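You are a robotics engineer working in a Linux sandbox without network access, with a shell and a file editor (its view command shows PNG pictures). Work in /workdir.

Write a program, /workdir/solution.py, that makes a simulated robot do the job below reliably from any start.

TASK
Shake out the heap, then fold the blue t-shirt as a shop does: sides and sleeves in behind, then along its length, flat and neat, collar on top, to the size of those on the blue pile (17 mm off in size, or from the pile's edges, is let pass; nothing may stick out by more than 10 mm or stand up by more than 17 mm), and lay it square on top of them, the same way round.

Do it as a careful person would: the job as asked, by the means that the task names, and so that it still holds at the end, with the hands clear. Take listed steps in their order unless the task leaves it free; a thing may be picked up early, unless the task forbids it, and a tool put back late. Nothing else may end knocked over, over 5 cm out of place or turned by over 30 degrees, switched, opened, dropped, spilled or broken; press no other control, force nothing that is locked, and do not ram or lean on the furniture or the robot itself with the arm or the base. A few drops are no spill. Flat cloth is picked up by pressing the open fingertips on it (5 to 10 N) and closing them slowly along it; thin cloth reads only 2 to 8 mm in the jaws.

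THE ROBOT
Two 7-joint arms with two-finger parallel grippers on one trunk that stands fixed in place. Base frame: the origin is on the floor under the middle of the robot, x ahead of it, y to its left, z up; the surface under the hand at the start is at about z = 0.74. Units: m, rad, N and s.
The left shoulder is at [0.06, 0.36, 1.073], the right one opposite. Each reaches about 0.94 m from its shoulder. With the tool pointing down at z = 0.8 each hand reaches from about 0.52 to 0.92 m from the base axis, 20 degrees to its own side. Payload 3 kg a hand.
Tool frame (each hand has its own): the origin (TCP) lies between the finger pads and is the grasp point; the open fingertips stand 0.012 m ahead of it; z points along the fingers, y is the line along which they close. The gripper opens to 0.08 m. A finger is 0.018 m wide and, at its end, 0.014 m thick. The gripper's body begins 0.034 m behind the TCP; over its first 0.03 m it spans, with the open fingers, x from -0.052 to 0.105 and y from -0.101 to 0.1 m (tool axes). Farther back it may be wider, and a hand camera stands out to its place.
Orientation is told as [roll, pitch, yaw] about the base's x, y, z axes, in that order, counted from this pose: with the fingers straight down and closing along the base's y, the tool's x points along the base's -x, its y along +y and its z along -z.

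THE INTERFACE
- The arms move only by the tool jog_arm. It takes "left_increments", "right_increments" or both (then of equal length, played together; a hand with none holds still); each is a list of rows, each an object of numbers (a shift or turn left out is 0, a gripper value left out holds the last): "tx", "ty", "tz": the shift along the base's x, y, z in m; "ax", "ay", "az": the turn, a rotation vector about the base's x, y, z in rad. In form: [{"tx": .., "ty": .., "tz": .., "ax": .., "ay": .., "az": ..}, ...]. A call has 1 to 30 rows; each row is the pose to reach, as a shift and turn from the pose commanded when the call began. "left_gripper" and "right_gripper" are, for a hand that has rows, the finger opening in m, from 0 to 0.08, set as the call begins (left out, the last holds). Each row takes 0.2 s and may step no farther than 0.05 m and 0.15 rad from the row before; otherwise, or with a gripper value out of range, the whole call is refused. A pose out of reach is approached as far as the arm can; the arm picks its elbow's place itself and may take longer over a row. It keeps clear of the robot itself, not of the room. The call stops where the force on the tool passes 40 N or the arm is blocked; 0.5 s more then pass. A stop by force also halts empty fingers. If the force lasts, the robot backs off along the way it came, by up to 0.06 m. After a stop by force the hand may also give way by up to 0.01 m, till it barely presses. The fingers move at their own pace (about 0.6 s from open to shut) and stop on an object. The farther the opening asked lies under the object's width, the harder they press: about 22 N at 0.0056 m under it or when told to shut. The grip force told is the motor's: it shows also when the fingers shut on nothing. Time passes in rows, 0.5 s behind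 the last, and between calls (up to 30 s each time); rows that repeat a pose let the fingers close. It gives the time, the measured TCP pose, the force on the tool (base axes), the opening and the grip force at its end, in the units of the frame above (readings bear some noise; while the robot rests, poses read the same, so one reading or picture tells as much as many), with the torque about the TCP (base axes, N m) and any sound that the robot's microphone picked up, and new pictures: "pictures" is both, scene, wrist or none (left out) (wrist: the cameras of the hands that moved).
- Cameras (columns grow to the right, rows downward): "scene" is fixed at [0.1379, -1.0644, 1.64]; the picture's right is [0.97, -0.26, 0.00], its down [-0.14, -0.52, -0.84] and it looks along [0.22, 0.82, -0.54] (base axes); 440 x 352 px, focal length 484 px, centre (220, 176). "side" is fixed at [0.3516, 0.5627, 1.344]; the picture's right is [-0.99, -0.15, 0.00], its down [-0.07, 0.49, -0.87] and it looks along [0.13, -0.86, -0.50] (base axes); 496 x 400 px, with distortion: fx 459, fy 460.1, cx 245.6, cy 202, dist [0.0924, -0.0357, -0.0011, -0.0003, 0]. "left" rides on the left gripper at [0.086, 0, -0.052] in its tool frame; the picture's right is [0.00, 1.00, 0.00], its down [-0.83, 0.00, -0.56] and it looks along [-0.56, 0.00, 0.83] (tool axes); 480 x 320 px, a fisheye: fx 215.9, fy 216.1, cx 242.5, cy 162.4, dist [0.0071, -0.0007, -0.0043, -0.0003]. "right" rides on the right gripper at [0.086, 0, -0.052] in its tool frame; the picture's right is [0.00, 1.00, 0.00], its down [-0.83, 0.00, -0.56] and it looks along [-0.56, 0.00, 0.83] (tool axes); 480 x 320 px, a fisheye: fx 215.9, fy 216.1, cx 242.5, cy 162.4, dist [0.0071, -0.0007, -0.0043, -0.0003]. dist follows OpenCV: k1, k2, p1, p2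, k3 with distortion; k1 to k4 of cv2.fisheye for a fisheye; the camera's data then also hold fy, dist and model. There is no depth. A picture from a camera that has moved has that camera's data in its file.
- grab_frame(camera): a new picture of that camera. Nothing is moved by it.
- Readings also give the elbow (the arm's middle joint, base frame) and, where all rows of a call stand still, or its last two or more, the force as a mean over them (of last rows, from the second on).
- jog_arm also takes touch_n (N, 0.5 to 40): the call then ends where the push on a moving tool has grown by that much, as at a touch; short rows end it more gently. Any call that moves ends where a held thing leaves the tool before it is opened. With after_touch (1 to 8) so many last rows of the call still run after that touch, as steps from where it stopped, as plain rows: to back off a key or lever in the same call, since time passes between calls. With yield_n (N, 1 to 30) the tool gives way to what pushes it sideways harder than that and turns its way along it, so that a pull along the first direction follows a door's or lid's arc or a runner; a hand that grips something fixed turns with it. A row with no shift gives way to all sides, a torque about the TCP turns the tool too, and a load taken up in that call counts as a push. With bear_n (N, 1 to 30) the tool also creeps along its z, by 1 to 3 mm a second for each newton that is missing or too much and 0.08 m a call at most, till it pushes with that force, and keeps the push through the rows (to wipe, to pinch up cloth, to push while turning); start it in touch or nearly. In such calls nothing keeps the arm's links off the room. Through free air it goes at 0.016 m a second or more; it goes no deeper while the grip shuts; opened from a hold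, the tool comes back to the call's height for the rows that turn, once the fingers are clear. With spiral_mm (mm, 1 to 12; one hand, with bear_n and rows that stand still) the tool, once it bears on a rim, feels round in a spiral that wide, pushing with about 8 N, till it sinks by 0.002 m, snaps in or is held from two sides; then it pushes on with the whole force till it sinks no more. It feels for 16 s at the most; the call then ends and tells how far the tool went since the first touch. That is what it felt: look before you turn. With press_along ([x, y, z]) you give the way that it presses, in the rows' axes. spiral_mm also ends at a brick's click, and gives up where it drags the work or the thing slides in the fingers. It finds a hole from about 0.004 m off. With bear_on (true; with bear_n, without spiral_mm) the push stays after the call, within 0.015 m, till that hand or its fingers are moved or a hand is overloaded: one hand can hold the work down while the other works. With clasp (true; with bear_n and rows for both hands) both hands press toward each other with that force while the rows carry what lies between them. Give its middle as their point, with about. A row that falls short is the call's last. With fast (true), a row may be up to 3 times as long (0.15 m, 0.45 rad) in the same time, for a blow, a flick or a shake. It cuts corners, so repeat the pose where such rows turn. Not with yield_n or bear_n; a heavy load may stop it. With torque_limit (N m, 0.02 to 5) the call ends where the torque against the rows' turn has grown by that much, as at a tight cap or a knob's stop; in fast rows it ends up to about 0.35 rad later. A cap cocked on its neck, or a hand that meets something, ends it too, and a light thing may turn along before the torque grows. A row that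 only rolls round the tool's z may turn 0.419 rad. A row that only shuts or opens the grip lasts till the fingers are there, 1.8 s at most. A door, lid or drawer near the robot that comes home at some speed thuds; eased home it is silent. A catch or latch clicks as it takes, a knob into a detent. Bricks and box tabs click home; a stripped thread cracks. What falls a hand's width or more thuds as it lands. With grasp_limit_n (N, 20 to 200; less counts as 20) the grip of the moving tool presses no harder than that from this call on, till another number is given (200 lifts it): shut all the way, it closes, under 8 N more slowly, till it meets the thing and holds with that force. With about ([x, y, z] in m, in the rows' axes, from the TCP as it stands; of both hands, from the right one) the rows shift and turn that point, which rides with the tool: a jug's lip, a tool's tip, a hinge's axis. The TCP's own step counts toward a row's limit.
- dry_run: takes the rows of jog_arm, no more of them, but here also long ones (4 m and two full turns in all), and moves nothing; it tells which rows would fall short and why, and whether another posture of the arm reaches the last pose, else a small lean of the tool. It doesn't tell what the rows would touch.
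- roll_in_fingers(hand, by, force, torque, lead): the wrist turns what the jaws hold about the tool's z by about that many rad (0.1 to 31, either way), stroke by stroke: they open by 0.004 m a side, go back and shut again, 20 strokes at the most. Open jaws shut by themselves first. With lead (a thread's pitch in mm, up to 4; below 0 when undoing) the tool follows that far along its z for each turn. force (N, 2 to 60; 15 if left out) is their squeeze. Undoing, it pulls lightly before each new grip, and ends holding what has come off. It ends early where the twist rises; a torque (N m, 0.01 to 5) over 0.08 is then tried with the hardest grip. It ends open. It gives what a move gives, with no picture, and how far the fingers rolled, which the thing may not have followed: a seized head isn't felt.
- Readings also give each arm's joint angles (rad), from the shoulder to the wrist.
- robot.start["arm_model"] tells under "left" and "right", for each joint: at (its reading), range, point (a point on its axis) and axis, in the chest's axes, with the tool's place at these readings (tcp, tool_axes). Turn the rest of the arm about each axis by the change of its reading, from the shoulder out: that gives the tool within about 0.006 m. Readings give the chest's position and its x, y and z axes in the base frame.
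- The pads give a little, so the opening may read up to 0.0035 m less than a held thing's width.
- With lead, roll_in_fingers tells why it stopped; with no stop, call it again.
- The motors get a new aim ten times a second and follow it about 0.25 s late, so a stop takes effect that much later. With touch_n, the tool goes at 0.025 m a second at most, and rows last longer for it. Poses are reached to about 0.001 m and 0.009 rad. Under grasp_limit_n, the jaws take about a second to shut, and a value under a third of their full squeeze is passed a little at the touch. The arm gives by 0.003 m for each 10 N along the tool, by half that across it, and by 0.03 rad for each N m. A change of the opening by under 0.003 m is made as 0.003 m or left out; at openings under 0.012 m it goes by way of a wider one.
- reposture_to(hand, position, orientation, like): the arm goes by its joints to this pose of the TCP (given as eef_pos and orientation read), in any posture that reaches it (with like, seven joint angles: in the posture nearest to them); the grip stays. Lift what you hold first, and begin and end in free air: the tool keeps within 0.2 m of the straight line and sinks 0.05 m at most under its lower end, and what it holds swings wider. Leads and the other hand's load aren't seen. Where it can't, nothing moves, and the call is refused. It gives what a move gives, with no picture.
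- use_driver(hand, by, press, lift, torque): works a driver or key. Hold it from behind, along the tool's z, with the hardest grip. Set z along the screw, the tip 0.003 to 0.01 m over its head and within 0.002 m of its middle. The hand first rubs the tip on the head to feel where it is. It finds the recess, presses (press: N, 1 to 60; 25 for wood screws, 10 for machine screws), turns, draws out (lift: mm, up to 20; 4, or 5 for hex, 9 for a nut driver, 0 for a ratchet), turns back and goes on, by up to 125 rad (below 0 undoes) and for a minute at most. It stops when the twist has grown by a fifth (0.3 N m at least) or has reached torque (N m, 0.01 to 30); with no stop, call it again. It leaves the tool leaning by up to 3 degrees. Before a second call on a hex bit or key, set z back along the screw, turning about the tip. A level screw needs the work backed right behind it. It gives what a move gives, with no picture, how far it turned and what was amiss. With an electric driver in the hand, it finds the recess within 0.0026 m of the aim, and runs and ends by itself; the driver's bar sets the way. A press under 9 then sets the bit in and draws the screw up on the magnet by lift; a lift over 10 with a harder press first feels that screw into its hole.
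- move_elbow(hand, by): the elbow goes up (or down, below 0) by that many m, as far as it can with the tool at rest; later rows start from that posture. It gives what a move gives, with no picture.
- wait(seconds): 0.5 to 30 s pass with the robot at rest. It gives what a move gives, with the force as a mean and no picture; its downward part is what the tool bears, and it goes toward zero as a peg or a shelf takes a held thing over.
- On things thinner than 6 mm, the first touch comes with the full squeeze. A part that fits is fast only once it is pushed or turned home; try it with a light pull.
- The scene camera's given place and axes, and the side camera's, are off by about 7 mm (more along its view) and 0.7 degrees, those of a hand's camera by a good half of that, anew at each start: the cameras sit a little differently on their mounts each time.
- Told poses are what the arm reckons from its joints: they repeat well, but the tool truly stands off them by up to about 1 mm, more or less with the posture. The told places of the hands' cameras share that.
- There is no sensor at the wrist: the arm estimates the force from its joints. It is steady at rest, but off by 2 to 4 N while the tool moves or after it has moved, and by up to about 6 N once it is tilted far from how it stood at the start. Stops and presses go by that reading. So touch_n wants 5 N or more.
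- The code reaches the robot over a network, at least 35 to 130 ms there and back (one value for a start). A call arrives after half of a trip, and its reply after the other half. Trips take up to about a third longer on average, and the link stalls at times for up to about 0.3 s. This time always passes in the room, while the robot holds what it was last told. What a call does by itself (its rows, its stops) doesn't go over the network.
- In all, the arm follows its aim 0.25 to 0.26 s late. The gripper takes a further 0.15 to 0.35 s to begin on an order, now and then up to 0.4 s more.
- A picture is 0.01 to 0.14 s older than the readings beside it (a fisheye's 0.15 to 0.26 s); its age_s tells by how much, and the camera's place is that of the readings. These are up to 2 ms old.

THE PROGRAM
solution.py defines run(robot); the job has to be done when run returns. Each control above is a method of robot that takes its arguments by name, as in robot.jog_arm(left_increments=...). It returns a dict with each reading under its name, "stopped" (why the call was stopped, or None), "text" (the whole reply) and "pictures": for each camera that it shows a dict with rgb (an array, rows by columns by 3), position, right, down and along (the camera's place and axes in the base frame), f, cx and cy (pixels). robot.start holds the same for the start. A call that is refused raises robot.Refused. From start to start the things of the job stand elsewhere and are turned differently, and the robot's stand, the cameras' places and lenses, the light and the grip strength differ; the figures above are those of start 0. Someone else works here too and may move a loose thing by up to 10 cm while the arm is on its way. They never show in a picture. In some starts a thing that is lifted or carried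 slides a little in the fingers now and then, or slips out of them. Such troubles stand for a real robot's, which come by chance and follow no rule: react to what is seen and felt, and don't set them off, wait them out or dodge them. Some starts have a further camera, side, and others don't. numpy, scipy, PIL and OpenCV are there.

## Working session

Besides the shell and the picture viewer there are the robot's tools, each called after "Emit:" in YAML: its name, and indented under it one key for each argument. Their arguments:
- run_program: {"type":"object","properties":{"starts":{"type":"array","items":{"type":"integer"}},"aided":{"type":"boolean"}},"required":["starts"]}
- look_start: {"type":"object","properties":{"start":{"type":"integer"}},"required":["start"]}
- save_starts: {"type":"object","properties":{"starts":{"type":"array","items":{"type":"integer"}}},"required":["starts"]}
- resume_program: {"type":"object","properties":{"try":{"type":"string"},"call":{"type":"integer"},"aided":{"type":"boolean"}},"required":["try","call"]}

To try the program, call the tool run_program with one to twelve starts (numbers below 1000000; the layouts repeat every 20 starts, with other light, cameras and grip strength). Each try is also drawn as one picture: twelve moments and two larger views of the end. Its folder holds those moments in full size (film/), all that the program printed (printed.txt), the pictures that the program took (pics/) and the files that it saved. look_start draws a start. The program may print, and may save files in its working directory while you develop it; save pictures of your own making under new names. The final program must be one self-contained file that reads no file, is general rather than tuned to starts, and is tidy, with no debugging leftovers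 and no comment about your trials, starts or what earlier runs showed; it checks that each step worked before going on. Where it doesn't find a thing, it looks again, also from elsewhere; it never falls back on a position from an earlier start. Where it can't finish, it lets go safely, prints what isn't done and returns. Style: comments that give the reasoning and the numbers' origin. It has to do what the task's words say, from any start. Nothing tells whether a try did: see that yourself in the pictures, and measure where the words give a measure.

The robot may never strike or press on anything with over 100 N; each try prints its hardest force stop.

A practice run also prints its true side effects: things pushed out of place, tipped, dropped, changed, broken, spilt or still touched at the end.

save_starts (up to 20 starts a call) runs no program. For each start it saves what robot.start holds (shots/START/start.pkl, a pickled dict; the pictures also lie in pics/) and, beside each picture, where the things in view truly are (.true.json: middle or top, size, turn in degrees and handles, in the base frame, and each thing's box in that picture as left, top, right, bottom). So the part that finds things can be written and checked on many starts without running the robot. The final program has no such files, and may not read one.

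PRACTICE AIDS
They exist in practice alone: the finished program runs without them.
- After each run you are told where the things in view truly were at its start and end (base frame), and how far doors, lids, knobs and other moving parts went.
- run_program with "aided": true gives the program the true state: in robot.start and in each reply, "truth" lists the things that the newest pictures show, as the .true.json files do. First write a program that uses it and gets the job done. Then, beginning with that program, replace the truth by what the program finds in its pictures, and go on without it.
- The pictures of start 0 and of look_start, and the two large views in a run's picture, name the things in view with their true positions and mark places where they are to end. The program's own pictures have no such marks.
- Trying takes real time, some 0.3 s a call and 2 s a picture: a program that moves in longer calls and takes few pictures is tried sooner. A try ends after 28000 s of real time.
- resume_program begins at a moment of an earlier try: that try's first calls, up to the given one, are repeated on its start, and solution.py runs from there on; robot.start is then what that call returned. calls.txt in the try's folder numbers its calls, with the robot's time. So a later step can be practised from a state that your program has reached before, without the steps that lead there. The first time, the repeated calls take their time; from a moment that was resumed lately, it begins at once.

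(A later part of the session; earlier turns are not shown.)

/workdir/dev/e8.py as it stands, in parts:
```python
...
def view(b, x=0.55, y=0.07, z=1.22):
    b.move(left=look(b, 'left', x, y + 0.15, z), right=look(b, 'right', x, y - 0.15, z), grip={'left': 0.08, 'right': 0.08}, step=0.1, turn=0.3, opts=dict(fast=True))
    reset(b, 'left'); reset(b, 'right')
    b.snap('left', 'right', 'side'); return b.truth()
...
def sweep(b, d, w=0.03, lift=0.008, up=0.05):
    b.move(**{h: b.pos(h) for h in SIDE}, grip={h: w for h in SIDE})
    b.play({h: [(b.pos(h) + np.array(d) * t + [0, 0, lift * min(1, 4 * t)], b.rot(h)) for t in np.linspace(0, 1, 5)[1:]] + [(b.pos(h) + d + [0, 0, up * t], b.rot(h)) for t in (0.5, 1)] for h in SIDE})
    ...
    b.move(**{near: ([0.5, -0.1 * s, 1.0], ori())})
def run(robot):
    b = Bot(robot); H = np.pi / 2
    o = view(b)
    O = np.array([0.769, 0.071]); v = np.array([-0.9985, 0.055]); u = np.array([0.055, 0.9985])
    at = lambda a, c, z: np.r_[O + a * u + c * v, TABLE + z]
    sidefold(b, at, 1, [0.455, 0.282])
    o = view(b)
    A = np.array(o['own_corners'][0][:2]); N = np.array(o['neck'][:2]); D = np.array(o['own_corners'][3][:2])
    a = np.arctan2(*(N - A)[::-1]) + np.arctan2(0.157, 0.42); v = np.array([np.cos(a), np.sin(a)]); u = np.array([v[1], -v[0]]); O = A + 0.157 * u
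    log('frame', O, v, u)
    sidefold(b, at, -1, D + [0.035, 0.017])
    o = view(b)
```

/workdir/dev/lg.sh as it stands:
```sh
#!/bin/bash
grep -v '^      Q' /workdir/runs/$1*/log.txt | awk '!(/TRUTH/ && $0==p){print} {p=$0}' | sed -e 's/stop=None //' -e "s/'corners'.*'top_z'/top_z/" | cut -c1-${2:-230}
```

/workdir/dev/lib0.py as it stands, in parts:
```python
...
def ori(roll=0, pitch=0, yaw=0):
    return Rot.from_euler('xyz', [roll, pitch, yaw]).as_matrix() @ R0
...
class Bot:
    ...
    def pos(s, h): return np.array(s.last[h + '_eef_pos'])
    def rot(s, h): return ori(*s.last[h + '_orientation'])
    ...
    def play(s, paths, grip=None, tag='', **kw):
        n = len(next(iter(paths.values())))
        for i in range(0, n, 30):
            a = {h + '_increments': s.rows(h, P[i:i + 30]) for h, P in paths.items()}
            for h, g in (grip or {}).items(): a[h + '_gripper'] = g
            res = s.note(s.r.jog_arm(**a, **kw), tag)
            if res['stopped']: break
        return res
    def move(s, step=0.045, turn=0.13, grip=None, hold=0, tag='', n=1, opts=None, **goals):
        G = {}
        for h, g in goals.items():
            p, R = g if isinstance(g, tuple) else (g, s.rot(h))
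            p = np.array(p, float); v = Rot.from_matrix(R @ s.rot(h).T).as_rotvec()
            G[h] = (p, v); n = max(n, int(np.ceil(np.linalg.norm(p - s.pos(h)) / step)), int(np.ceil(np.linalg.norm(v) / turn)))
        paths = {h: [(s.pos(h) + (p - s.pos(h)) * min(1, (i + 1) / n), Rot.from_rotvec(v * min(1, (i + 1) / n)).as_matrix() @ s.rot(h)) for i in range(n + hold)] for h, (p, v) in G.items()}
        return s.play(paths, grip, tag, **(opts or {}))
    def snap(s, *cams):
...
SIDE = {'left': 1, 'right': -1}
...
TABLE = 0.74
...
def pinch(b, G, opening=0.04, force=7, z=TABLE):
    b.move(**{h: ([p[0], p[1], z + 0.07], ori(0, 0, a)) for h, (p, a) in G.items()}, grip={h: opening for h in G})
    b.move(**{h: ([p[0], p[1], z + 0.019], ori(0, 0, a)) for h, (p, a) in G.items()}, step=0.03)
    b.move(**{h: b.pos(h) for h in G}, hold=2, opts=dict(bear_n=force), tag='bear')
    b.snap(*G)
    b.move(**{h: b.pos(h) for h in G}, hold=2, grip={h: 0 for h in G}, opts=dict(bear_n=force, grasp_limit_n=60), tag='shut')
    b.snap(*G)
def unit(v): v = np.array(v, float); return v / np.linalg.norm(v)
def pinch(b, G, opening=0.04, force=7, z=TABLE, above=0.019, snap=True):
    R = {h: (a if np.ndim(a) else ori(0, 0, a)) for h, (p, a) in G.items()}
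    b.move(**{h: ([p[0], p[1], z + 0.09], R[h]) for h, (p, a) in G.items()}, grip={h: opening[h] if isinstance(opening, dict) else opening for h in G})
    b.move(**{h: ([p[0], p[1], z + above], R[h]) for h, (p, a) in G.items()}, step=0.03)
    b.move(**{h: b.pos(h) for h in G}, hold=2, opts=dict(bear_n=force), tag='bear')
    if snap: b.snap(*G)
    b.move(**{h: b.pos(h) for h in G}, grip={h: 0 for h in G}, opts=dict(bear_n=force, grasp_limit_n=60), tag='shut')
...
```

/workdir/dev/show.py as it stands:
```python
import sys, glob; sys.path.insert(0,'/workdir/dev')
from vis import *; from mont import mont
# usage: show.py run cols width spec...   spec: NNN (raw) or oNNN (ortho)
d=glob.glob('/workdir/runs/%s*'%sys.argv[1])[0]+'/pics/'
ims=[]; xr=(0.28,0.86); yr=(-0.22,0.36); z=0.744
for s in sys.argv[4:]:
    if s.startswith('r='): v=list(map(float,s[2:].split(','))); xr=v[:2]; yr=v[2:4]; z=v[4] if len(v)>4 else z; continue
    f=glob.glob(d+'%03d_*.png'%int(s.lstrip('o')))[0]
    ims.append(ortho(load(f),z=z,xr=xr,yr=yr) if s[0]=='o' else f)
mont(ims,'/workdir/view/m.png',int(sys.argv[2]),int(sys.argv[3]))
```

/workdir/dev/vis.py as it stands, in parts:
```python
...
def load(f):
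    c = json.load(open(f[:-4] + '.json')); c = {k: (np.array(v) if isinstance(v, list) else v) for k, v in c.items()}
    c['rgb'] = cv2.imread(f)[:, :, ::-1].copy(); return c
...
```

View /workdir/view/m.png

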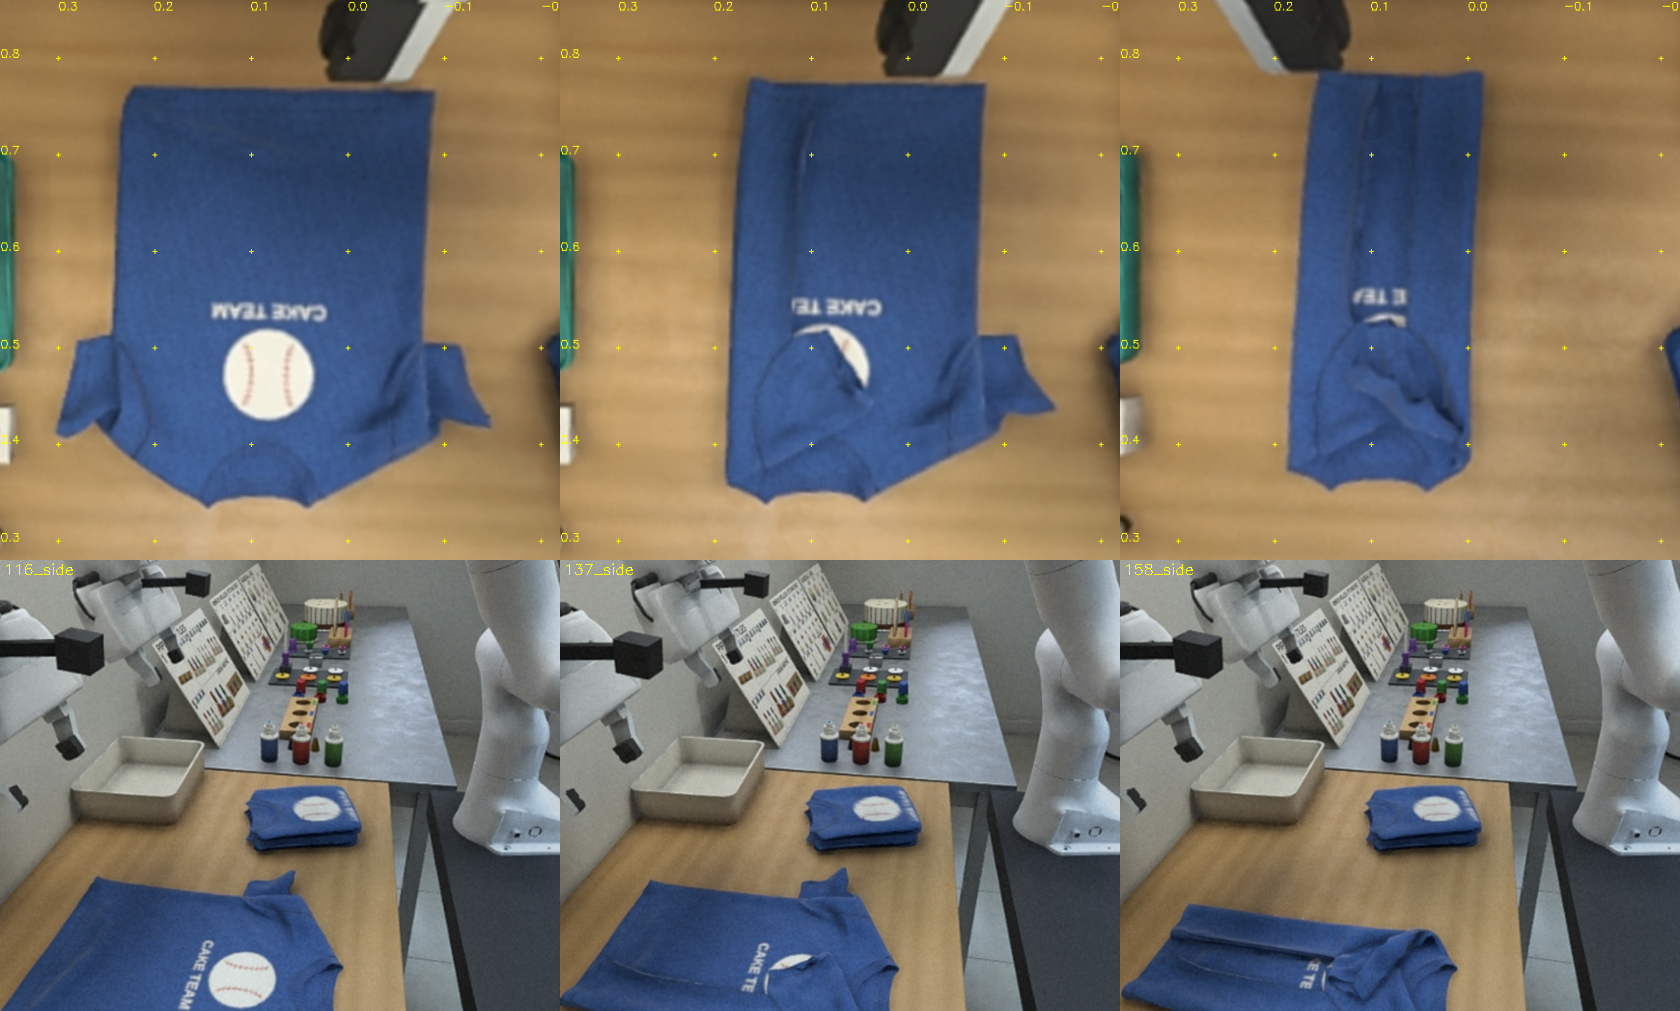

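```bash
cd /workdir; python3 - <<'E'
s=open('dev/e8.py').read()
open('dev/lib1.py','w').write(open('dev/lib0.py').read()+s[:s.index('def run(')])
E
cat > dev/e9.py <<'E'
def run(robot):
    b = Bot(robot); H = np.pi / 2
    N = np.array([0.356, 0.094]); v = unit([-0.9985, 0.05]); u = np.array([v[1], -v[0]]); O = N - 0.42 * v
    at = lambda a, c, z: np.r_[O + a * u + c * v, TABLE + z]
    b.move(left=([0.45, 0.22, 0.95], ori(0, 0, -H)), right=([0.45, -0.05, 0.95], ori(0, 0, H)), step=0.1, turn=0.3, opts=dict(fast=True))
    pinch(b, {'left': (at(0.072, 0.398, 0), -H), 'right': (at(-0.072, 0.398, 0), H)}, 0.036, above=0.024, snap=False)
    w = np.linalg.norm(b.pos('left') - b.pos('right')) / 2
    # peel the strip off the table
    P = {h: [(at(SIDE[h] * w, 0.398 - 0.25 * np.sin(t), 0.015 + 0.5 * (1 - np.cos(t)) * 0.6 + 0.2 * np.sin(t)), b.rot(h)) for t in np.linspace(0, H, 16)[1:]] for h in SIDE}
    b.play(P); b.snap('side', 'scene', 'left', 'right')
    C = np.array([0.438, -0.314]); a = np.radians(15); V = np.array([np.cos(a), np.sin(a)]); U = np.array([-V[1], V[0]])
    on = lambda s, c, z: np.r_[C + s * U + c * V, 0.782 + z]
    R = {h: ori(0, 0, a - SIDE[h] * H) for h in SIDE}
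    b.move(**{h: (on(SIDE[h] * w, 0.08, 0.45), R[h]) for h in SIDE}, step=0.03, hold=8)
    b.snap('side', 'scene', 'left', 'right')
    L = 0.39
    # hem lands at +0.08, bottom half laid to the fold at -0.105
    P = {h: [(on(SIDE[h] * w, 0.08 - 0.15 * t, L + 0.02 - 0.19 * t), R[h]) for t in np.linspace(0, 1, 12)] for h in SIDE}
    b.play(P); b.snap('side', 'scene')
    P = {h: [(on(SIDE[h] * w, -0.07 + 0.165 * np.sin(t), 0.04 + (L - 0.21) * np.cos(t)), R[h]) for t in np.linspace(0, H, 12)[1:]] for h in SIDE}
    b.play(P); b.snap('side', 'scene')
    sweep(b, np.r_[0.03 * V, 0])
    view(b, 0.5, -0.2, 1.15); b.snap('scene')
E
cat dev/lib1.py dev/e9.py > solution.py
```

```text
(no output)
```

Emit:
resume_program:
  try: "010_start0"
  call: 125
  aided: true

```text
start 0: the program crashed; ended at 191 s after 16 calls; force stops 0; side effects: party tee is still touched; picture: runs/011_start0/film.png
truly, at the start (base frame, m): blue t-shirt middle [0.42, -0.087, 0.774], its own corners (two of the hem, then the upper outer ends) [[0.409, -0.12, 0.741], [0.398, -0.063, 0.742], [0.411, 0.026, 0.741], [0.463, -0.14, 0.741]], the middle of its top edge [0.415, -0.062, 0.797], 18% lying open; folded blue t-shirt middle [0.438, -0.314, 0.771], turned -75.0 degrees; icing bottle middle [0.548, -0.59, 0.791], turned -90.0 degrees; icing bottle middle [0.468, -0.59, 0.791], turned -90.0 degrees; folded blue t-shirt middle [0.448, -0.302, 0.75], turned -77.0 degrees; icing bottle middle [0.388, -0.59, 0.791], turned -90.0 degrees; grass nozzle middle [0.498, -0.66, 0.756], turned -90.0 degrees; star nozzle middle [0.438, -0.66, 0.759], turned -90.0 degrees; washing basket middle [0.773, -0.37, 0.777], turned -90.0 degrees; round nozzle middle [0.378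, -0.66, 0.758], turned -90.0 degrees
truly, at the end (base frame, m): blue t-shirt middle [0.542, -0.241, 1.047], its own corners (two of the hem, then the upper outer ends) [[0.57, -0.284, 0.822], [0.565, -0.198, 0.833], [0.57, -0.116, 1.132], [0.519, -0.363, 1.07]], the middle of its top edge [0.519, -0.239, 1.234], 11% lying open; light switch rocker middle [0.884, -0.55, 1.193], turned to 7.0 degrees (shut -7.0, open 7.0)
truly, parts that move: light switch rocker turns from -7 (shut) to 7 (open) degrees: 7 at the start, 7 to 7 on the way, 7 at the end
Traceback (most recent call last):
  File "solution.py", line 184, in run
    b.play(P); b.snap('side', 'scene')
    ~~~~~~^^^
  File "solution.py", line 53, in play
    res = s.note(s.r.jog_arm(**a, **kw), tag)
                 ~~~~~~~~~~~^^^^^^^^^^^
Refused: row 1 steps farther than a row can; nothing moved
```

```bash
cd /workdir; dev/lg.sh 011;  ls runs/011*/pics/*.png | xargs -n1 basename | tr '\n' ' '
```

```text
[1]  t=173.3 real=2 l:[0.4494, 0.2199, 0.9507] w=0.08 F=[0.9, 1.1, 0.2] r:[0.4496, -0.0506, 0.9495] w=0.08 F=[-0.8, 1.7, -2.9]
[2]  t=174.8 real=4 l:[0.3819, 0.1652, 0.829] w=0.0357 F=[1.1, 0.3, -0.4] r:[0.3749, 0.0211, 0.8306] w=0.0365 F=[-0.6, 0.3, -1.4]
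[3]  t=176.0 real=9 l:[0.3819, 0.1649, 0.7638] w=0.0357 F=[0.7, -0.5, 0.0] r:[0.374, 0.0219, 0.7639] w=0.0365 F=[0.2, 2.5, -2.1]
[4] bear t=177.2 real=19 l:[0.3816, 0.1646, 0.7571] w=0.0357 F=[0.3, 0.4, 2.4] r:[0.3749, 0.0215, 0.7564] w=0.0362 F=[-2.7, 1.8, 5.9]
[5] shut t=182.7 real=69 l:[0.3827, 0.1642, 0.756] w=0.0075 F=[2.6, 0.3, 6.1] r:[0.3761, 0.0217, 0.7568] w=0.0035 F=[0.1, 1.4, 7.2]
[6]  t=187.2 real=107 l:[0.6302, 0.153, 1.2518] w=0.0025 F=[0.1, 0.6, -1.5] r:[0.622, 0.0088, 1.2512] w=0.0035 F=[0.5, 1.0, -2.4]
[10] snap ('side', 'scene', 'left', 'right') t=187.2 real=114
   TRUTH {'centre': [0.633, 0.067, 1.063], top_z: 1.26, 'own_corners': [[0.645, 0.023, 0.839], [0.66, 0.095, 0.85], [0.703, 0.159, 1.152], [0.586, -0.037, 1.089]], 'lies_open': 0.11, 'neck': [0.598, 0.077, 1.238]}
[11]  t=190.4 real=136 l:[0.5236, -0.1513, 1.2348] w=0.0025 F=[-1.7, -0.4, -1.1] r:[0.5462, -0.3094, 1.2351] w=0.0035 F=[0.0, 2.8, -3.5]
      TEXT ['left hand out of reach, approached as far as the arm can: row 12 (row 12: the arm would meet the other arm; short by 0.021 m and 0.017 rad)']
[15] snap ('side', 'scene', 'left', 'right') t=190.4 real=145
   TRUTH {'centre': [0.542, -0.24, 1.047], top_z: 1.253, 'own_corners': [[0.566, -0.28, 0.822], [0.565, -0.192, 0.832], [0.573, -0.113, 1.134], [0.518, -0.355, 1.069]], 'lies_open': 0.1, 'neck': [0.519, -0.239, 1.234]}
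159_side.png 167_side.png 168_scene.png 169_left.png 170_right.png 172_side.png 173_scene.png 174_left.png 175_right.png 
```

```bash
cd /workdir; python3 dev/show.py 011 3 560 167 168 169 172 173 175; grep '  Q' runs/011*/log.txt | tail -2
```

```text
      Q [-0.485, 0.288, 1.011, 1.374, -0.241, 1.611, -1.075] [0.347, 0.497, 0.382, 0.932, -0.175, 1.738, -0.913] [0.209, 0.3601, 1.364] [0.2549, -0.2569, 1.314]
      Q [0.393, 0.691, 0.901, 0.826, -0.538, 1.805, -0.326] [-0.047, -0.225, 0.133, 1.897, 0.03, 1.468, -1.716] [0.2583, 0.208, 1.2841] [0.069, -0.3498, 1.3991]
```

View /workdir/view/m.png

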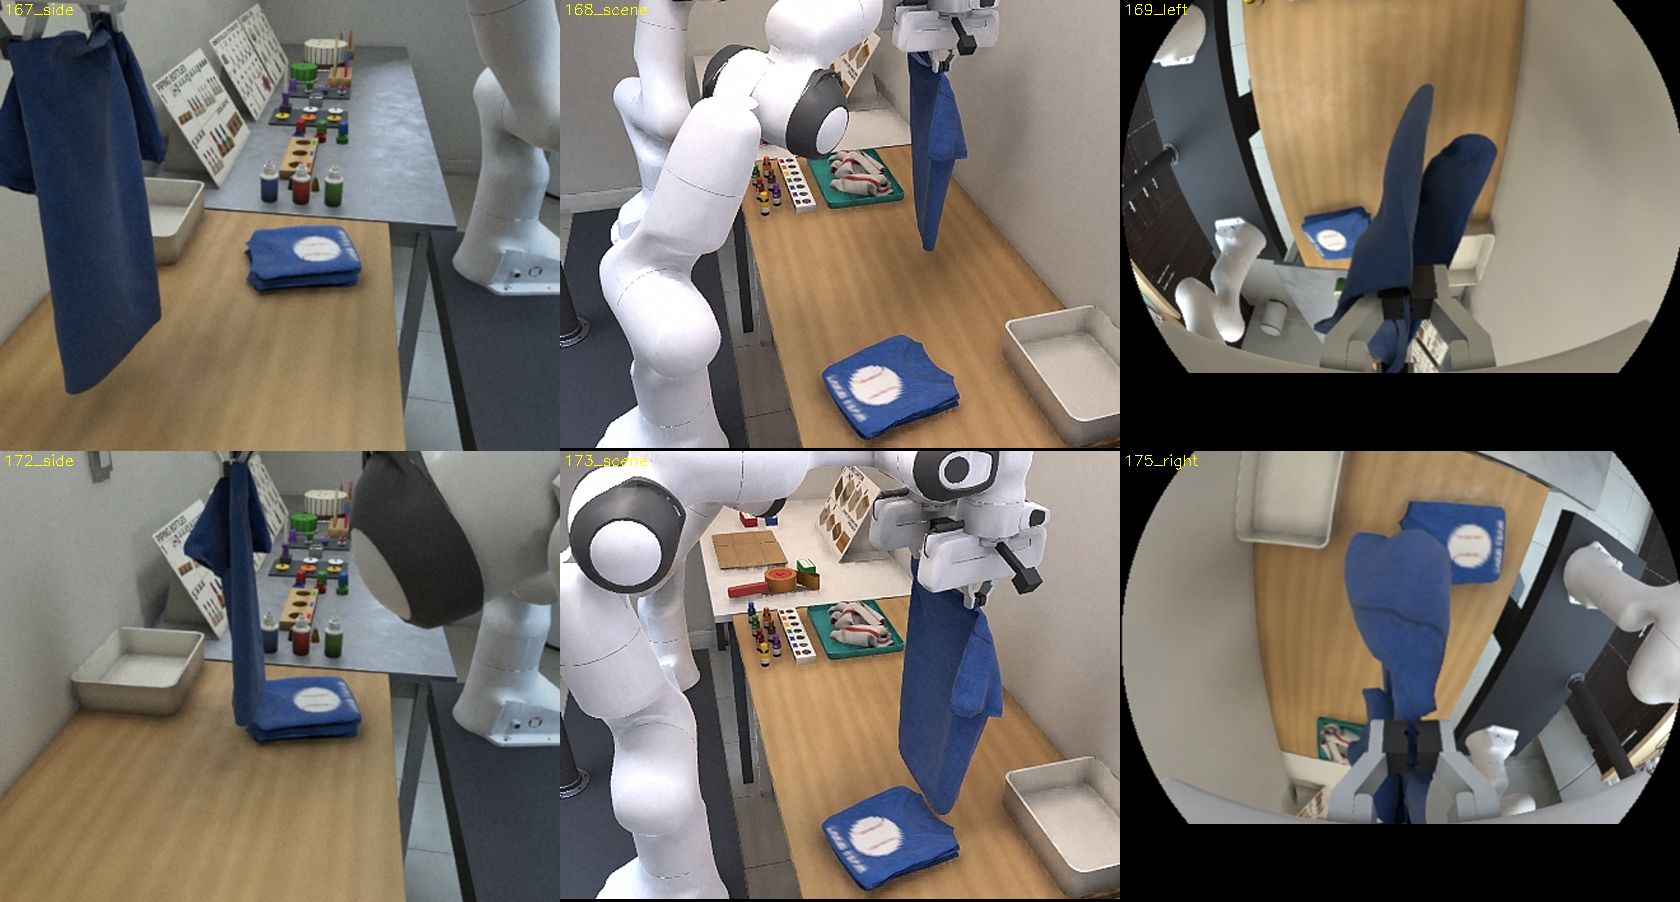

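```bash
cd /workdir; cat >> dev/lib1.py <<'E'

def leaned(h, p, yaw=0.0, out=0.0):
    d = np.array(p[:2]) - [0.06, 0.36 * SIDE[h]]; r = np.linalg.norm(d); d /= r
    t = np.radians(np.interp(r, [0.765, 0.80, 0.84, 0.865, 0.885], [0, 10, 20, 30, 40]))
    R = ori(0, 0, yaw)
    R = Rot.from_rotvec(np.cross([0, 0, 1], [R[0, 0], R[1, 0], 0]) * out).as_matrix() @ R
    return Rot.from_rotvec(np.array([d[1], -d[0], 0]) * t).as_matrix() @ R
def curve(b, f, n, **kw):
    P = {h: [f(h, t) for t in np.linspace(0, 1, n + 1)[1:]] for h in SIDE}
    return b.play(P, **kw)
def yawof(b, h): return b.last[h + '_orientation'][2]
def arc(b, ends, rise, n=16, out=0.0):
    p0 = {h: b.pos(h) for h in SIDE}; yaw = {h: yawof(b, h) for h in SIDE}
    def f(h, t):
        a = np.pi * t; d = np.array(ends[h]) - p0[h]
        p = p0[h] + d * (1 - np.cos(a)) / 2 + [0, 0, rise * np.linalg.norm(d) / 2 * np.sin(a)]
        return p, leaned(h, p, yaw[h], out * min(1, 2 * t))
    curve(b, f, n, tag='arc')
def sidefold(b, at, s, sleeve):
    far, near = ('left', 'right') if s > 0 else ('right', 'left')
    b.move(**{far: ([0.55, 0.38 * s, 1.0], ori()), near: ([0.45, 0, 0.9], ori())}, step=0.1, turn=0.3, opts=dict(fast=True))
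    b.move(**{near: ([*sleeve[:2], 0.80], ori(0, 0, 0.15 * s))}, grip={near: 0.03})
    p = at(0.148 * s, 0.016, 0)
    b.move(**{far: ([0.72, 0.3 * s, 0.95], ori())}, grip={far: 0.03})
    b.move(**{far: ([p[0], p[1], 0.85], ori())})
    b.move(**{far: [p[0], p[1], 0.759], near: [*sleeve[:2], 0.759]}, step=0.03)
    b.move(**{h: b.pos(h) for h in SIDE}, hold=2, opts=dict(bear_n=7), tag='bear')
    b.move(**{h: b.pos(h) for h in SIDE}, grip={h: 0 for h in SIDE}, opts=dict(bear_n=7, grasp_limit_n=60), tag='shut')
    arc(b, {far: at(0.058 * s, 0.016, 0.026), near: at(-0.003 * s, 0.303, 0.034)}, 0.6)
    sweep(b, (at(-0.03 * s, 0, 0) - at(0, 0, 0)))
    b.move(**{far: b.pos(far) + [-0.03, 0, 0.08]})
    b.move(**{far: ([0.65, 0.3 * s, 1.0], ori())})
    b.move(**{near: ([0.5, -0.1 * s, 1.0], ori())})
def sweep(b, d, w=0.03, lift=0.008, up=0.05):
    b.move(**{h: b.pos(h) for h in SIDE}, grip={h: w for h in SIDE})
    b.play({h: [(b.pos(h) + np.array(d) * t + [0, 0, lift * min(1, 4 * t)], b.rot(h)) for t in np.linspace(0, 1, 5)[1:]] + [(b.pos(h) + d + [0, 0, up * t], b.rot(h)) for t in (0.5, 1)] for h in SIDE})
E
cat > dev/e9.py <<'E'
def run(robot):
    b = Bot(robot); H = np.pi / 2
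    O = np.array([0.776, 0.079]); v = unit([-0.9995, 0.04]); u = np.array([v[1], -v[0]])
    at = lambda a, c, z: np.r_[O + a * u + c * v, TABLE + z]
    sidefold(b, at, -1, [0.479, -0.113])
    o = view(b)
    N = np.array(o['neck'][:2]); O = N - 0.42 * v
    b.move(left=([0.45, 0.22, 0.95], ori(0, 0, -H)), right=([0.45, -0.05, 0.95], ori(0, 0, H)), step=0.1, turn=0.3, opts=dict(fast=True))
    pinch(b, {'left': (at(0.072, 0.398, 0), -H), 'right': (at(-0.072, 0.398, 0), H)}, 0.036, above=0.024, snap=False)
    arc(b, {'left': at(0.072, 0.0, 0.04), 'right': at(-0.072, 0.0, 0.04)}, 0.6, 24, out=0.2)
    b.snap('left', 'right', 'side')
    sweep(b, np.r_[-0.025 * v, 0])
    o = view(b, x=0.65)
E
cat dev/lib1.py dev/e9.py > solution.py
```

```text
(no output)
```

Emit:
resume_program:
  try: "010_start0"
  call: 107
  aided: true

```text
start 0: the program ran to its end; ended at 196 s after 36 calls; force stops 1, the hardest at 40 N; side effects: none; picture: runs/012_start0/film.png
truly, at the start (base frame, m): blue t-shirt middle [0.42, -0.087, 0.774], its own corners (two of the hem, then the upper outer ends) [[0.409, -0.12, 0.741], [0.398, -0.063, 0.742], [0.411, 0.026, 0.741], [0.463, -0.14, 0.741]], the middle of its top edge [0.415, -0.062, 0.797], 18% lying open; folded blue t-shirt middle [0.438, -0.314, 0.771], turned -75.0 degrees; icing bottle middle [0.548, -0.59, 0.791], turned -90.0 degrees; icing bottle middle [0.468, -0.59, 0.791], turned -90.0 degrees; folded blue t-shirt middle [0.448, -0.302, 0.75], turned -77.0 degrees; icing bottle middle [0.388, -0.59, 0.791], turned -90.0 degrees; grass nozzle middle [0.498, -0.66, 0.756], turned -90.0 degrees; star nozzle middle [0.438, -0.66, 0.759], turned -90.0 degrees; washing basket middle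 [0.773, -0.37, 0.777], turned -90.0 degrees; round nozzle middle [0.378, -0.66, 0.758], turned -90.0 degrees
truly, at the end (base frame, m): blue t-shirt middle [0.686, 0.059, 0.752], its own corners (two of the hem, then the upper outer ends) [[0.774, -0.073, 0.744], [0.759, 0.098, 0.754], [0.675, 0.119, 0.757], [0.646, 0.025, 0.756]], the middle of its top edge [0.794, 0.09, 0.742], 36% lying open; washing basket middle [0.793, -0.385, 0.777], turned -89.0 degrees; striped tea towel middle [0.607, 0.504, 0.767], its own corners [[0.62, 0.646, 0.766], [0.542, 0.504, 0.745], [0.688, 0.402, 0.747], [0.677, 0.488, 0.745]], 20% lying open
```

```bash
cd /workdir; dev/lg.sh 012 | grep -v -e reset -e snap | tail -28;  ls runs/012*/pics/*.png | xargs -n1 basename | tr '\n' ' '; tail -1 runs/012*/calls.txt
```

```text
[2]  t=144.9 real=4 l:[0.479, -0.112, 0.7995] w=0.0305 F=[0.0, 0.0, 0.6] r:[0.5496, -0.3802, 1.0] w=0.0798 F=[-0.8, 0.3, -0.5]
[3]  t=146.4 real=6 l:[0.4786, -0.1125, 0.7997] w=0.0305 F=[-0.6, -1.0, -1.0] r:[0.7203, -0.2998, 0.9498] w=0.03 F=[-1.4, 1.8, -3.1]
[4]  t=148.2 real=8 l:[0.4792, -0.112, 0.7995] w=0.0305 F=[-1.5, -1.2, -1.5] r:[0.7544, -0.0691, 0.8501] w=0.03 F=[-1.4, 1.4, -1.2]
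[5]  t=149.5 real=13 l:[0.4789, -0.1134, 0.7591] w=0.0305 F=[-0.2, 0.4, 0.8] r:[0.754, -0.0675, 0.759] w=0.03 F=[-2.9, 1.7, -0.2]
[6] bear t=151.3 real=22 l:[0.4793, -0.1144, 0.7538] w=0.0295 F=[-0.9, -0.1, 5.3] r:[0.7552, -0.0674, 0.7546] w=0.03 F=[-1.2, -0.6, 6.3]
[7] shut t=152.5 real=32 l:[0.4797, -0.1133, 0.754] w=0.003 F=[1.2, 1.3, 6.3] r:[0.755, -0.0659, 0.7546] w=0.0025 F=[0.5, 1.3, 7.1]
[8] arc t=153.3 real=40 l:[0.4795, -0.1133, 0.7542] w=0.003 F=[1.9, 0.0, 3.0] r:[0.7539, -0.0664, 0.755] w=0.0025 F=[-1.7, 2.3, -0.1]
      TEXT ['left hand out of reach, approached as far as the arm can: row 1 (row 1: the arm would meet the other arm; short by 0.01 m and 0.017 rad)']
[9]  t=154.6 real=52 l:[0.4791, -0.1143, 0.7543] w=0.0297 F=[1.0, -1.2, 3.6] r:[0.7541, -0.0668, 0.7549] w=0.0302 F=[-0.6, 0.4, 1.4]
[10]  t=159.0 real=85 l:[0.4798, -0.083, 0.8015] w=0.03 F=[-0.4, 0.7, -1.1] r:[0.7547, -0.0369, 0.8036] w=0.0305 F=[0.8, 1.5, -3.1]
[11]  t=160.1 real=91 l:[0.4799, -0.0829, 0.8015] w=0.03 F=[-0.6, 0.1, -0.3] r:[0.7253, -0.0366, 0.8839] w=0.0305 F=[-0.3, 1.2, -0.5]
[12]  t=162.8 real=94 l:[0.48, -0.083, 0.8015] w=0.03 F=[-0.3, 2.3, -0.6] r:[0.6499, -0.299, 1.0] w=0.0305 F=[-1.8, 1.1, -0.5]
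[13]  t=164.8 real=96 l:[0.4992, 0.1, 0.9999] w=0.03 F=[0.4, 0.1, -0.6] r:[0.65, -0.2994, 0.9998] w=0.0305 F=[-1.5, 3.8, -2.8]
[14]  t=166.7 real=98 l:[0.6062, 0.2195, 1.1361] w=0.08 F=[0.7, 0.1, -0.8] r:[0.6055, -0.0795, 1.1359] w=0.08 F=[-0.1, 0.7, -0.9]
   TRUTH {'centre': [0.553, 0.059, 0.746], top_z: 0.775, 'own_corners': [[0.78, -0.054, 0.745], [0.769, 0.09, 0.755], [0.444, 0.042, 0.757], [0.459, -0.119, 0.756]], 'lies_open': 0.71, 'neck': [0.358, 0.095, 0.744]}
[20]  t=174.4 real=111 l:[0.4491, 0.2201, 0.9505] w=0.08 F=[0.3, 0.0, -1.3] r:[0.45, -0.0501, 0.9508] w=0.08 F=[-0.5, 0.3, -0.8]
[21]  t=176.2 real=114 l:[0.3833, 0.166, 0.8292] w=0.0365 F=[0.7, -0.9, 0.2] r:[0.377, 0.0225, 0.8295] w=0.0357 F=[-1.4, 2.8, -0.3]
[22]  t=177.4 real=117 l:[0.3835, 0.1663, 0.7647] w=0.0365 F=[-0.4, 0.9, -0.1] r:[0.3775, 0.0223, 0.7641] w=0.0357 F=[-1.2, -0.3, 0.1]
[23] bear t=178.6 real=124 l:[0.3832, 0.1662, 0.7576] w=0.0365 F=[-0.4, -0.1, 1.0] r:[0.3769, 0.0224, 0.7552] w=0.0357 F=[-0.9, 0.3, 2.1]
[24] shut t=184.1 real=163 l:[0.3843, 0.1659, 0.7557] w=0.009 F=[2.0, 1.2, 6.9] r:[0.3779, 0.0228, 0.7551] w=0.0083 F=[-0.1, 2.9, 6.8]
[25] arc t=189.5 real=209 l:[0.7796, 0.1505, 0.7764] w=0.0018 F=[-0.2, 0.1, 0.5] r:[0.7741, 0.0056, 0.7755] w=0.0037 F=[-0.7, 2.1, -1.1]
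   TRUTH {'centre': [0.686, 0.058, 0.753], top_z: 0.798, 'own_corners': [[0.775, -0.072, 0.744], [0.759, 0.097, 0.753], [0.675, 0.119, 0.759], [0.646, 0.024, 0.756]], 'lies_open': 0.33, 'neck': [0.758, 0.076, 0.78]}
[29]  t=191.0 real=224 l:[0.7796, 0.1506, 0.7763] w=0.0297 F=[0.0, 0.5, -0.2] r:[0.7739, 0.0055, 0.7752] w=0.0297 F=[-0.8, 2.1, -1.7]
[30]  t=192.5 real=236 stop=stopped in row 5 (left hand): the force on the tool passed its limit at 40 N (the readings are from after the stop); the commanded pose is now the measured one l:[0.7988, 0.1503, 0.7854] w=0.0297 F=[0.7
      TEXT ['stopped in row 5 (left hand): the force on the tool passed its limit at 40 N (the readings are from after the stop); the commanded pose is now the measured one']
[31]  t=194.5 real=251 l:[0.7201, 0.2079, 1.0765] w=0.08 F=[0.6, 0.0, -2.0] r:[0.7287, -0.056, 1.0343] w=0.0795 F=[-1.2, 0.9, -1.0]
      TEXT ['right hand out of reach, approached as far as the arm can: row 5 (row 5: the arm is stretched; short by 0.045 m and 0.209 rad)']
   TRUTH {'centre': [0.686, 0.059, 0.752], top_z: 0.785, 'own_corners': [[0.774, -0.073, 0.744], [0.759, 0.098, 0.754], [0.675, 0.119, 0.757], [0.646, 0.025, 0.756]], 'lies_open': 0.36, 'neck': [0.794, 0.09, 0.742]}
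138_side.png 158_left.png 159_right.png 160_side.png 168_left.png 169_right.png 170_side.png 177_left.png 178_right.png 179_side.png 143 196.3 s grab_frame
```

```bash
cd /workdir; python3 dev/show.py 012 3 560 168 169 170 r=0.5,0.9,-0.15,0.25,0.755 o177 177 179; grep -A2 '^\[8\]' runs/012*/log.txt | tail -1;  grep -A2 '^\[31\]' runs/010*/log.txt | grep Q; cat dev/kin.py; python3 -c "
import pickle; s=pickle.load(open('shots/0/start.pkl','rb')); import pprint; pprint.pprint(s['arm_model'],width=200,compact=True)"
```

```text
      Q [0.653, 0.763, 0.192, 1.85, -0.264, 0.545, 0.867] [0.375, 1.094, 0.035, 1.171, -0.035, 0.881, 0.412] [0.271, 0.179, 1.2449] [0.355, -0.2402, 1.1451]
      Q [0.656, 0.768, 0.19, 1.841, -0.269, 0.553, 0.878] [0.374, 1.121, 0.035, 1.126, -0.033, 0.887, 0.408] [0.2699, 0.1779, 1.2442] [0.3569, -0.24, 1.136]
import numpy as np, pickle
from scipy.spatial.transform import Rotation as Rot
S = pickle.load(open('/workdir/shots/0/start.pkl', 'rb'))
CH = np.array([0, 0, 1.073])
def rodr(a, t):
    K = np.array([[0, -a[2], a[1]], [a[2], 0, -a[0]], [-a[1], a[0], 0]])
    return np.eye(3) + np.sin(t) * K + (1 - np.cos(t)) * K @ K
class Kin:
    def __init__(s, h):
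        m = S['arm_model'][h]; s.at = np.array(m['at']); s.rng = np.array(m['range']); s.P = np.array(m['point']) + CH
        s.A = np.array(m['axis']); s.A /= np.linalg.norm(s.A, axis=1)[:, None]; s.tcp = np.array(m['tcp']) + CH; s.T = np.array(m['tool_axes']).T
    def fk(s, q):
        R = np.eye(3); t = np.zeros(3); P = []; A = []
        for i in range(7):
            p = R @ s.P[i] + t; a = R @ s.A[i]; P.append(p); A.append(a)
            Q = rodr(a, q[i] - s.at[i]); R = Q @ R; t = Q @ (t - p) + p
        return R @ s.tcp + t, R @ s.T, np.array(P), np.array(A)
    def ik(s, p, R, q=None, it=60):
        q = s.at.copy() if q is None else q.copy()
        for _ in range(it):
            x, Q, P, A = s.fk(q)
            e = np.r_[p - x, 0.3 * Rot.from_matrix(R @ Q.T).as_rotvec()]
            if np.linalg.norm(e) < 3e-4: break
            J = np.vstack([np.cross(A, x - P).T, 0.3 * A.T])
            w = np.ones(7)
            for k in range(2):
                dq = w * ((J * w).T @ np.linalg.solve((J * w) @ (J * w).T + 1e-4 * np.eye(6), e))
                dq *= min(1, 0.3 / np.abs(dq).max())
                bad = (q + dq < s.rng[:, 0]) | (q + dq > s.rng[:, 1])
                if not bad.any(): break
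                w[bad] = 0.02
            q = np.clip(q + dq, s.rng[:, 0], s.rng[:, 1])
        return q, np.linalg.norm(e)
    def path(s, poses, q=None, verbose=True):
        q = s.at.copy() if q is None else q
        for p, R in poses:
            x, Q, _, _ = s.fk(q); v = Rot.from_matrix(R @ Q.T).as_rotvec(); worst = 0
            for u in np.linspace(0, 1, 13)[1:]:
                q, e = s.ik(x + (np.array(p) - x) * u, Rot.from_rotvec(v * u).as_matrix() @ Q, q, 25); worst = max(worst, e)
            if verbose: print(np.round(p, 2), 'err %.3f/%.3f' % (e, worst), 'q', np.round(q, 2), 'margin %.2f' % np.minimum(q - s.rng[:, 0], s.rng[:, 1] - q).min(), 'elbow', np.round(s.fk(q)[2][3], 2), 'wrist', np.round(s.fk(q)[2][5], 2))
        return q
{'left': {'at': [0.28187, 0.32742, 0.13561, 1.61495, -0.04677, 1.20358, 0.42761],
          'axis': [[0.0, 0.0, -1.0], [0.2781, 0.9606, 0.0], [-0.309, 0.0895, -0.9468], [0.3986, 0.9161, -0.0435], [-0.849, 0.3865, 0.3602], [0.4143, 0.9101, 0.0001], [0.0011, -0.0006, 1.0]],
          'point': [[0.06, 0.36, 0.0], [0.06, 0.36, 0.0], [0.1576, 0.3317, 0.2992], [0.2289, 0.2995, 0.2729], [0.5835, 0.1423, 0.2115], [0.5835, 0.1423, 0.2115], [0.6635, 0.1059, 0.1043]],
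          'range': [[-2.86234, 2.86234], [-1.72788, 1.72788], [-2.86234, 2.86234], [0.10472, 3.03687], [-2.86234, 2.86234], [-0.57596, 3.12414], [-3.64774, 2.07694]],
          'slides': [False, False, False, False, False, False, False],
          'tcp': [0.6634, 0.1059, 0.0043],
          'tool_axes': [[-1.0, -0.0003, 0.0011], [-0.0003, 1.0, 0.0006], [-0.0011, 0.0006, -1.0]]},
 'right': {'at': [-0.14416, -0.21468, 0.00873, 2.45725, 0.00209, 0.89815, -0.13736],
           'axis': [[0.0, 0.0, 1.0], [0.1436, 0.9896, 0.0], [-0.2108, 0.0306, 0.977], [0.1351, 0.9908, -0.0019], [0.7754, -0.1069, -0.6224], [0.1364, 0.9907, -0.0002], [0.0007, -0.0003, -1.0]],
           'point': [[0.06, -0.36, 0.0], [0.06, -0.36, 0.0], [-0.0066, -0.3503, 0.3087], [0.0733, -0.3612, 0.3263], [0.4219, -0.409, 0.1519], [0.4219, -0.409, 0.1519], [0.5091, -0.4211, 0.045]],
           'range': [[-2.86234, 2.86234], [-1.72788, 1.72788], [-2.86234, 2.86234], [0.10472, 3.03687], [-2.86234, 2.86234], [-0.57596, 3.12414], [-3.64774, 2.07694]],
           'slides': [False, False, False, False, False, False, False],
           'tcp': [0.5092, -0.4211, -0.055],
           'tool_axes': [[-1.0, -0.0006, -0.0007], [-0.0006, 1.0, -0.0003], [0.0007, -0.0003, -1.0]]}}
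```

View /workdir/view/m.png

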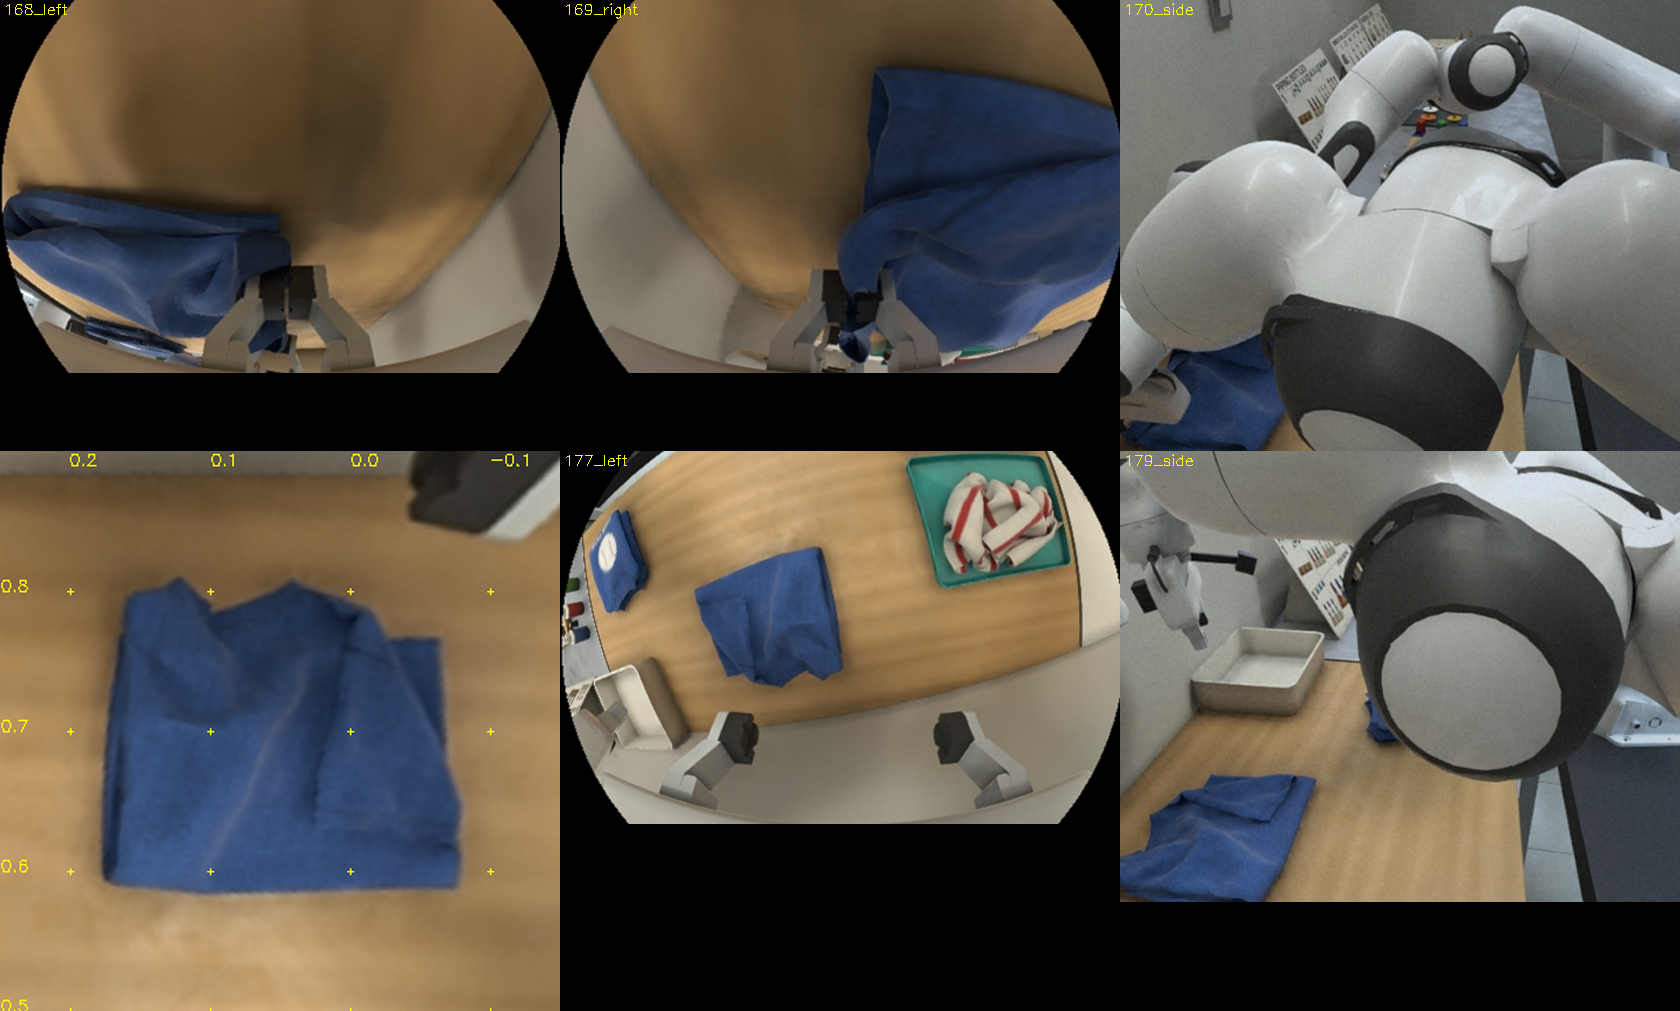

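```bash
cd /workdir; sed -n '/def run/,$p' dev/e5.py; sed -n '/def run/,$p' dev/e6.py | head -30; sed -n '60,86p' runs/007_start0/calls.txt | cut -c1-100
```

```text
def run(robot):
    b = Bot(robot)
    b.snap('left')
    o = b.truth()
    A, C, B, D = [np.array(p[:2]) for p in o['own_corners']]
    u = unit(C - A); v = np.array([u[1], -u[0]])
    H = np.pi / 2
    pinch(b, {'right': (A + 0.015 * u + 0.009 * v, yaw_for('right', v, H)), 'left': (C - 0.015 * u + 0.009 * v, yaw_for('left', v, -H))}, 0.03)
    y0 = 0.07; hw = 0.1415
    def both(x, z, **k): b.move(left=([x, y0 + hw, z], ori(0, 0, -H)), right=([x, y0 - hw, z], ori(0, 0, H)), **k)
    both(0.45, 1.22)
    shake(b, ['left', 'right'])
    b.snap('left', 'right', 'side')
    both(0.33, 1.16); both(0.71, 0.80, step=0.035); both(0.745, 0.765, step=0.02)
    release(b, ['left', 'right'])
    o = view(b)
    A, C, B, D = [np.array(p[:2]) for p in o['own_corners']]
    u = unit(C - A); mid = (A + C) / 2; v = np.array([-u[1], u[0]])
    for near, far, hem, s in (('right', 'left', C, 1), ('left', 'right', A, -1)):
        tip = max((B, D), key=lambda p: s * (p - mid) @ u)
        w = s * u
        pinch(b, {far: (hem - 0.009 * w + 0.015 * v, yaw_for(far, w, 0)), near: (tip - 0.012 * w - 0.008 * v, yaw_for(near, w, 0))}, 0.03)
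        P = {}
        for h in (near, far):
            p = b.pos(h); d = (p[:2] - mid) @ w - 0.006 - 0.092
            end = np.r_[p[:2] - (2 * d + 0.006) * w, TABLE + 0.024]
            P[h] = [(p + (end - p) * (1 - np.cos(t)) / 2 + [0, 0, 0.6 * d * np.sin(t)], b.rot(h)) for t in np.linspace(0, np.pi, 16)[1:]]
        b.play(P, tag='fold')
        b.snap('left', 'right', 'side')
        release(b, ['left', 'right'])
        o = view(b)
def run(robot):
    b = Bot(robot)
    b.snap('left')
    H = np.pi / 2
    ends = {'left': np.array([0.445, 0.135, TABLE + 0.028]), 'right': np.array([0.755, 0.032, TABLE + 0.024])}
    P = {}
    for h in ends:
        p = b.pos(h); d = abs(ends[h][1] - p[1]) / 2
        P[h] = [(p + (ends[h] - p) * (1 - np.cos(t)) / 2 + [0, 0, 0.6 * d * np.sin(t)], b.rot(h)) for t in np.linspace(0, np.pi, 16)[1:]]
    log(robot.dry_run(**{h + '_increments': b.rows(h, P[h]) for h in P})['text'])
    log(b.last['text'])
    b.play(P, tag='fold')
    if np.linalg.norm(b.pos('left') - ends['left']) > 0.01:
        b.note(robot.move_elbow(hand='right', by=0.1))
        b.move(left=(b.pos('left') + ends['left']) / 2 + [0, 0, 0.07], right=(b.pos('right') + ends['right']) / 2 + [0, 0, 0.03], step=0.025)
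        b.move(**ends, step=0.025)
    b.snap('left', 'right')
    b.move(left=b.pos('left'), right=b.pos('right'), grip={'left': 0.02, 'right': 0.02})
    b.move(left=b.pos('left') + [0, 0.045, 0.002], right=b.pos('right') + [0, 0.04, 0.002], step=0.012)
    b.move(left=b.pos('left') + [0, 0.0, 0.08], right=b.pos('right') + [0, 0.0, 0.08])
    o = view(b)
    v = np.array([-1.0, 0.03]); yc = 0.072
    pinch(b, {'left': ([0.763, yc + 0.068], -H), 'right': ([0.758, yc - 0.068], H)}, 0.036)
    P = {}
    for h in SIDE:
        p = b.pos(h); end = np.r_[p[:2] + 0.345 * v, TABLE + 0.036]
        P[h] = [(p + (end - p) * (1 - np.cos(t)) / 2 + [0, 0, 0.11 * np.sin(t)], b.rot(h)) for t in np.linspace(0, np.pi, 21)[1:]]
    b.play(P, tag='length')
    b.snap('left', 'right', 'side')
    b.move(left=b.pos('left'), right=b.pos('right'), grip={'left': 0.02, 'right': 0.02})
60 82.0 s jog_arm
61 85.1 s jog_arm
62 85.2 s grab_frame
63 85.2 s grab_frame
64 85.3 s grab_frame
65 89.5 s jog_arm
66 90.8 s jog_arm
67 91.9 s jog_arm
68 92.0 s grab_frame
69 92.0 s grab_frame
70 93.4 s jog_arm
71 96.2 s jog_arm
72 98.3 s jog_arm
73 98.3 s grab_frame
74 98.4 s grab_frame
75 98.4 s grab_frame
76 99.8 s jog_arm
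77 103.3 s jog_arm
78 104.6 s jog_arm
79 105.8 s jog_arm
80 106.9 s jog_arm
81 110.8 s jog_arm
82 110.9 s grab_frame
83 110.9 s grab_frame
84 115.1 s jog_arm
85 117.0 s jog_arm
86 118.1 s jog_arm
```

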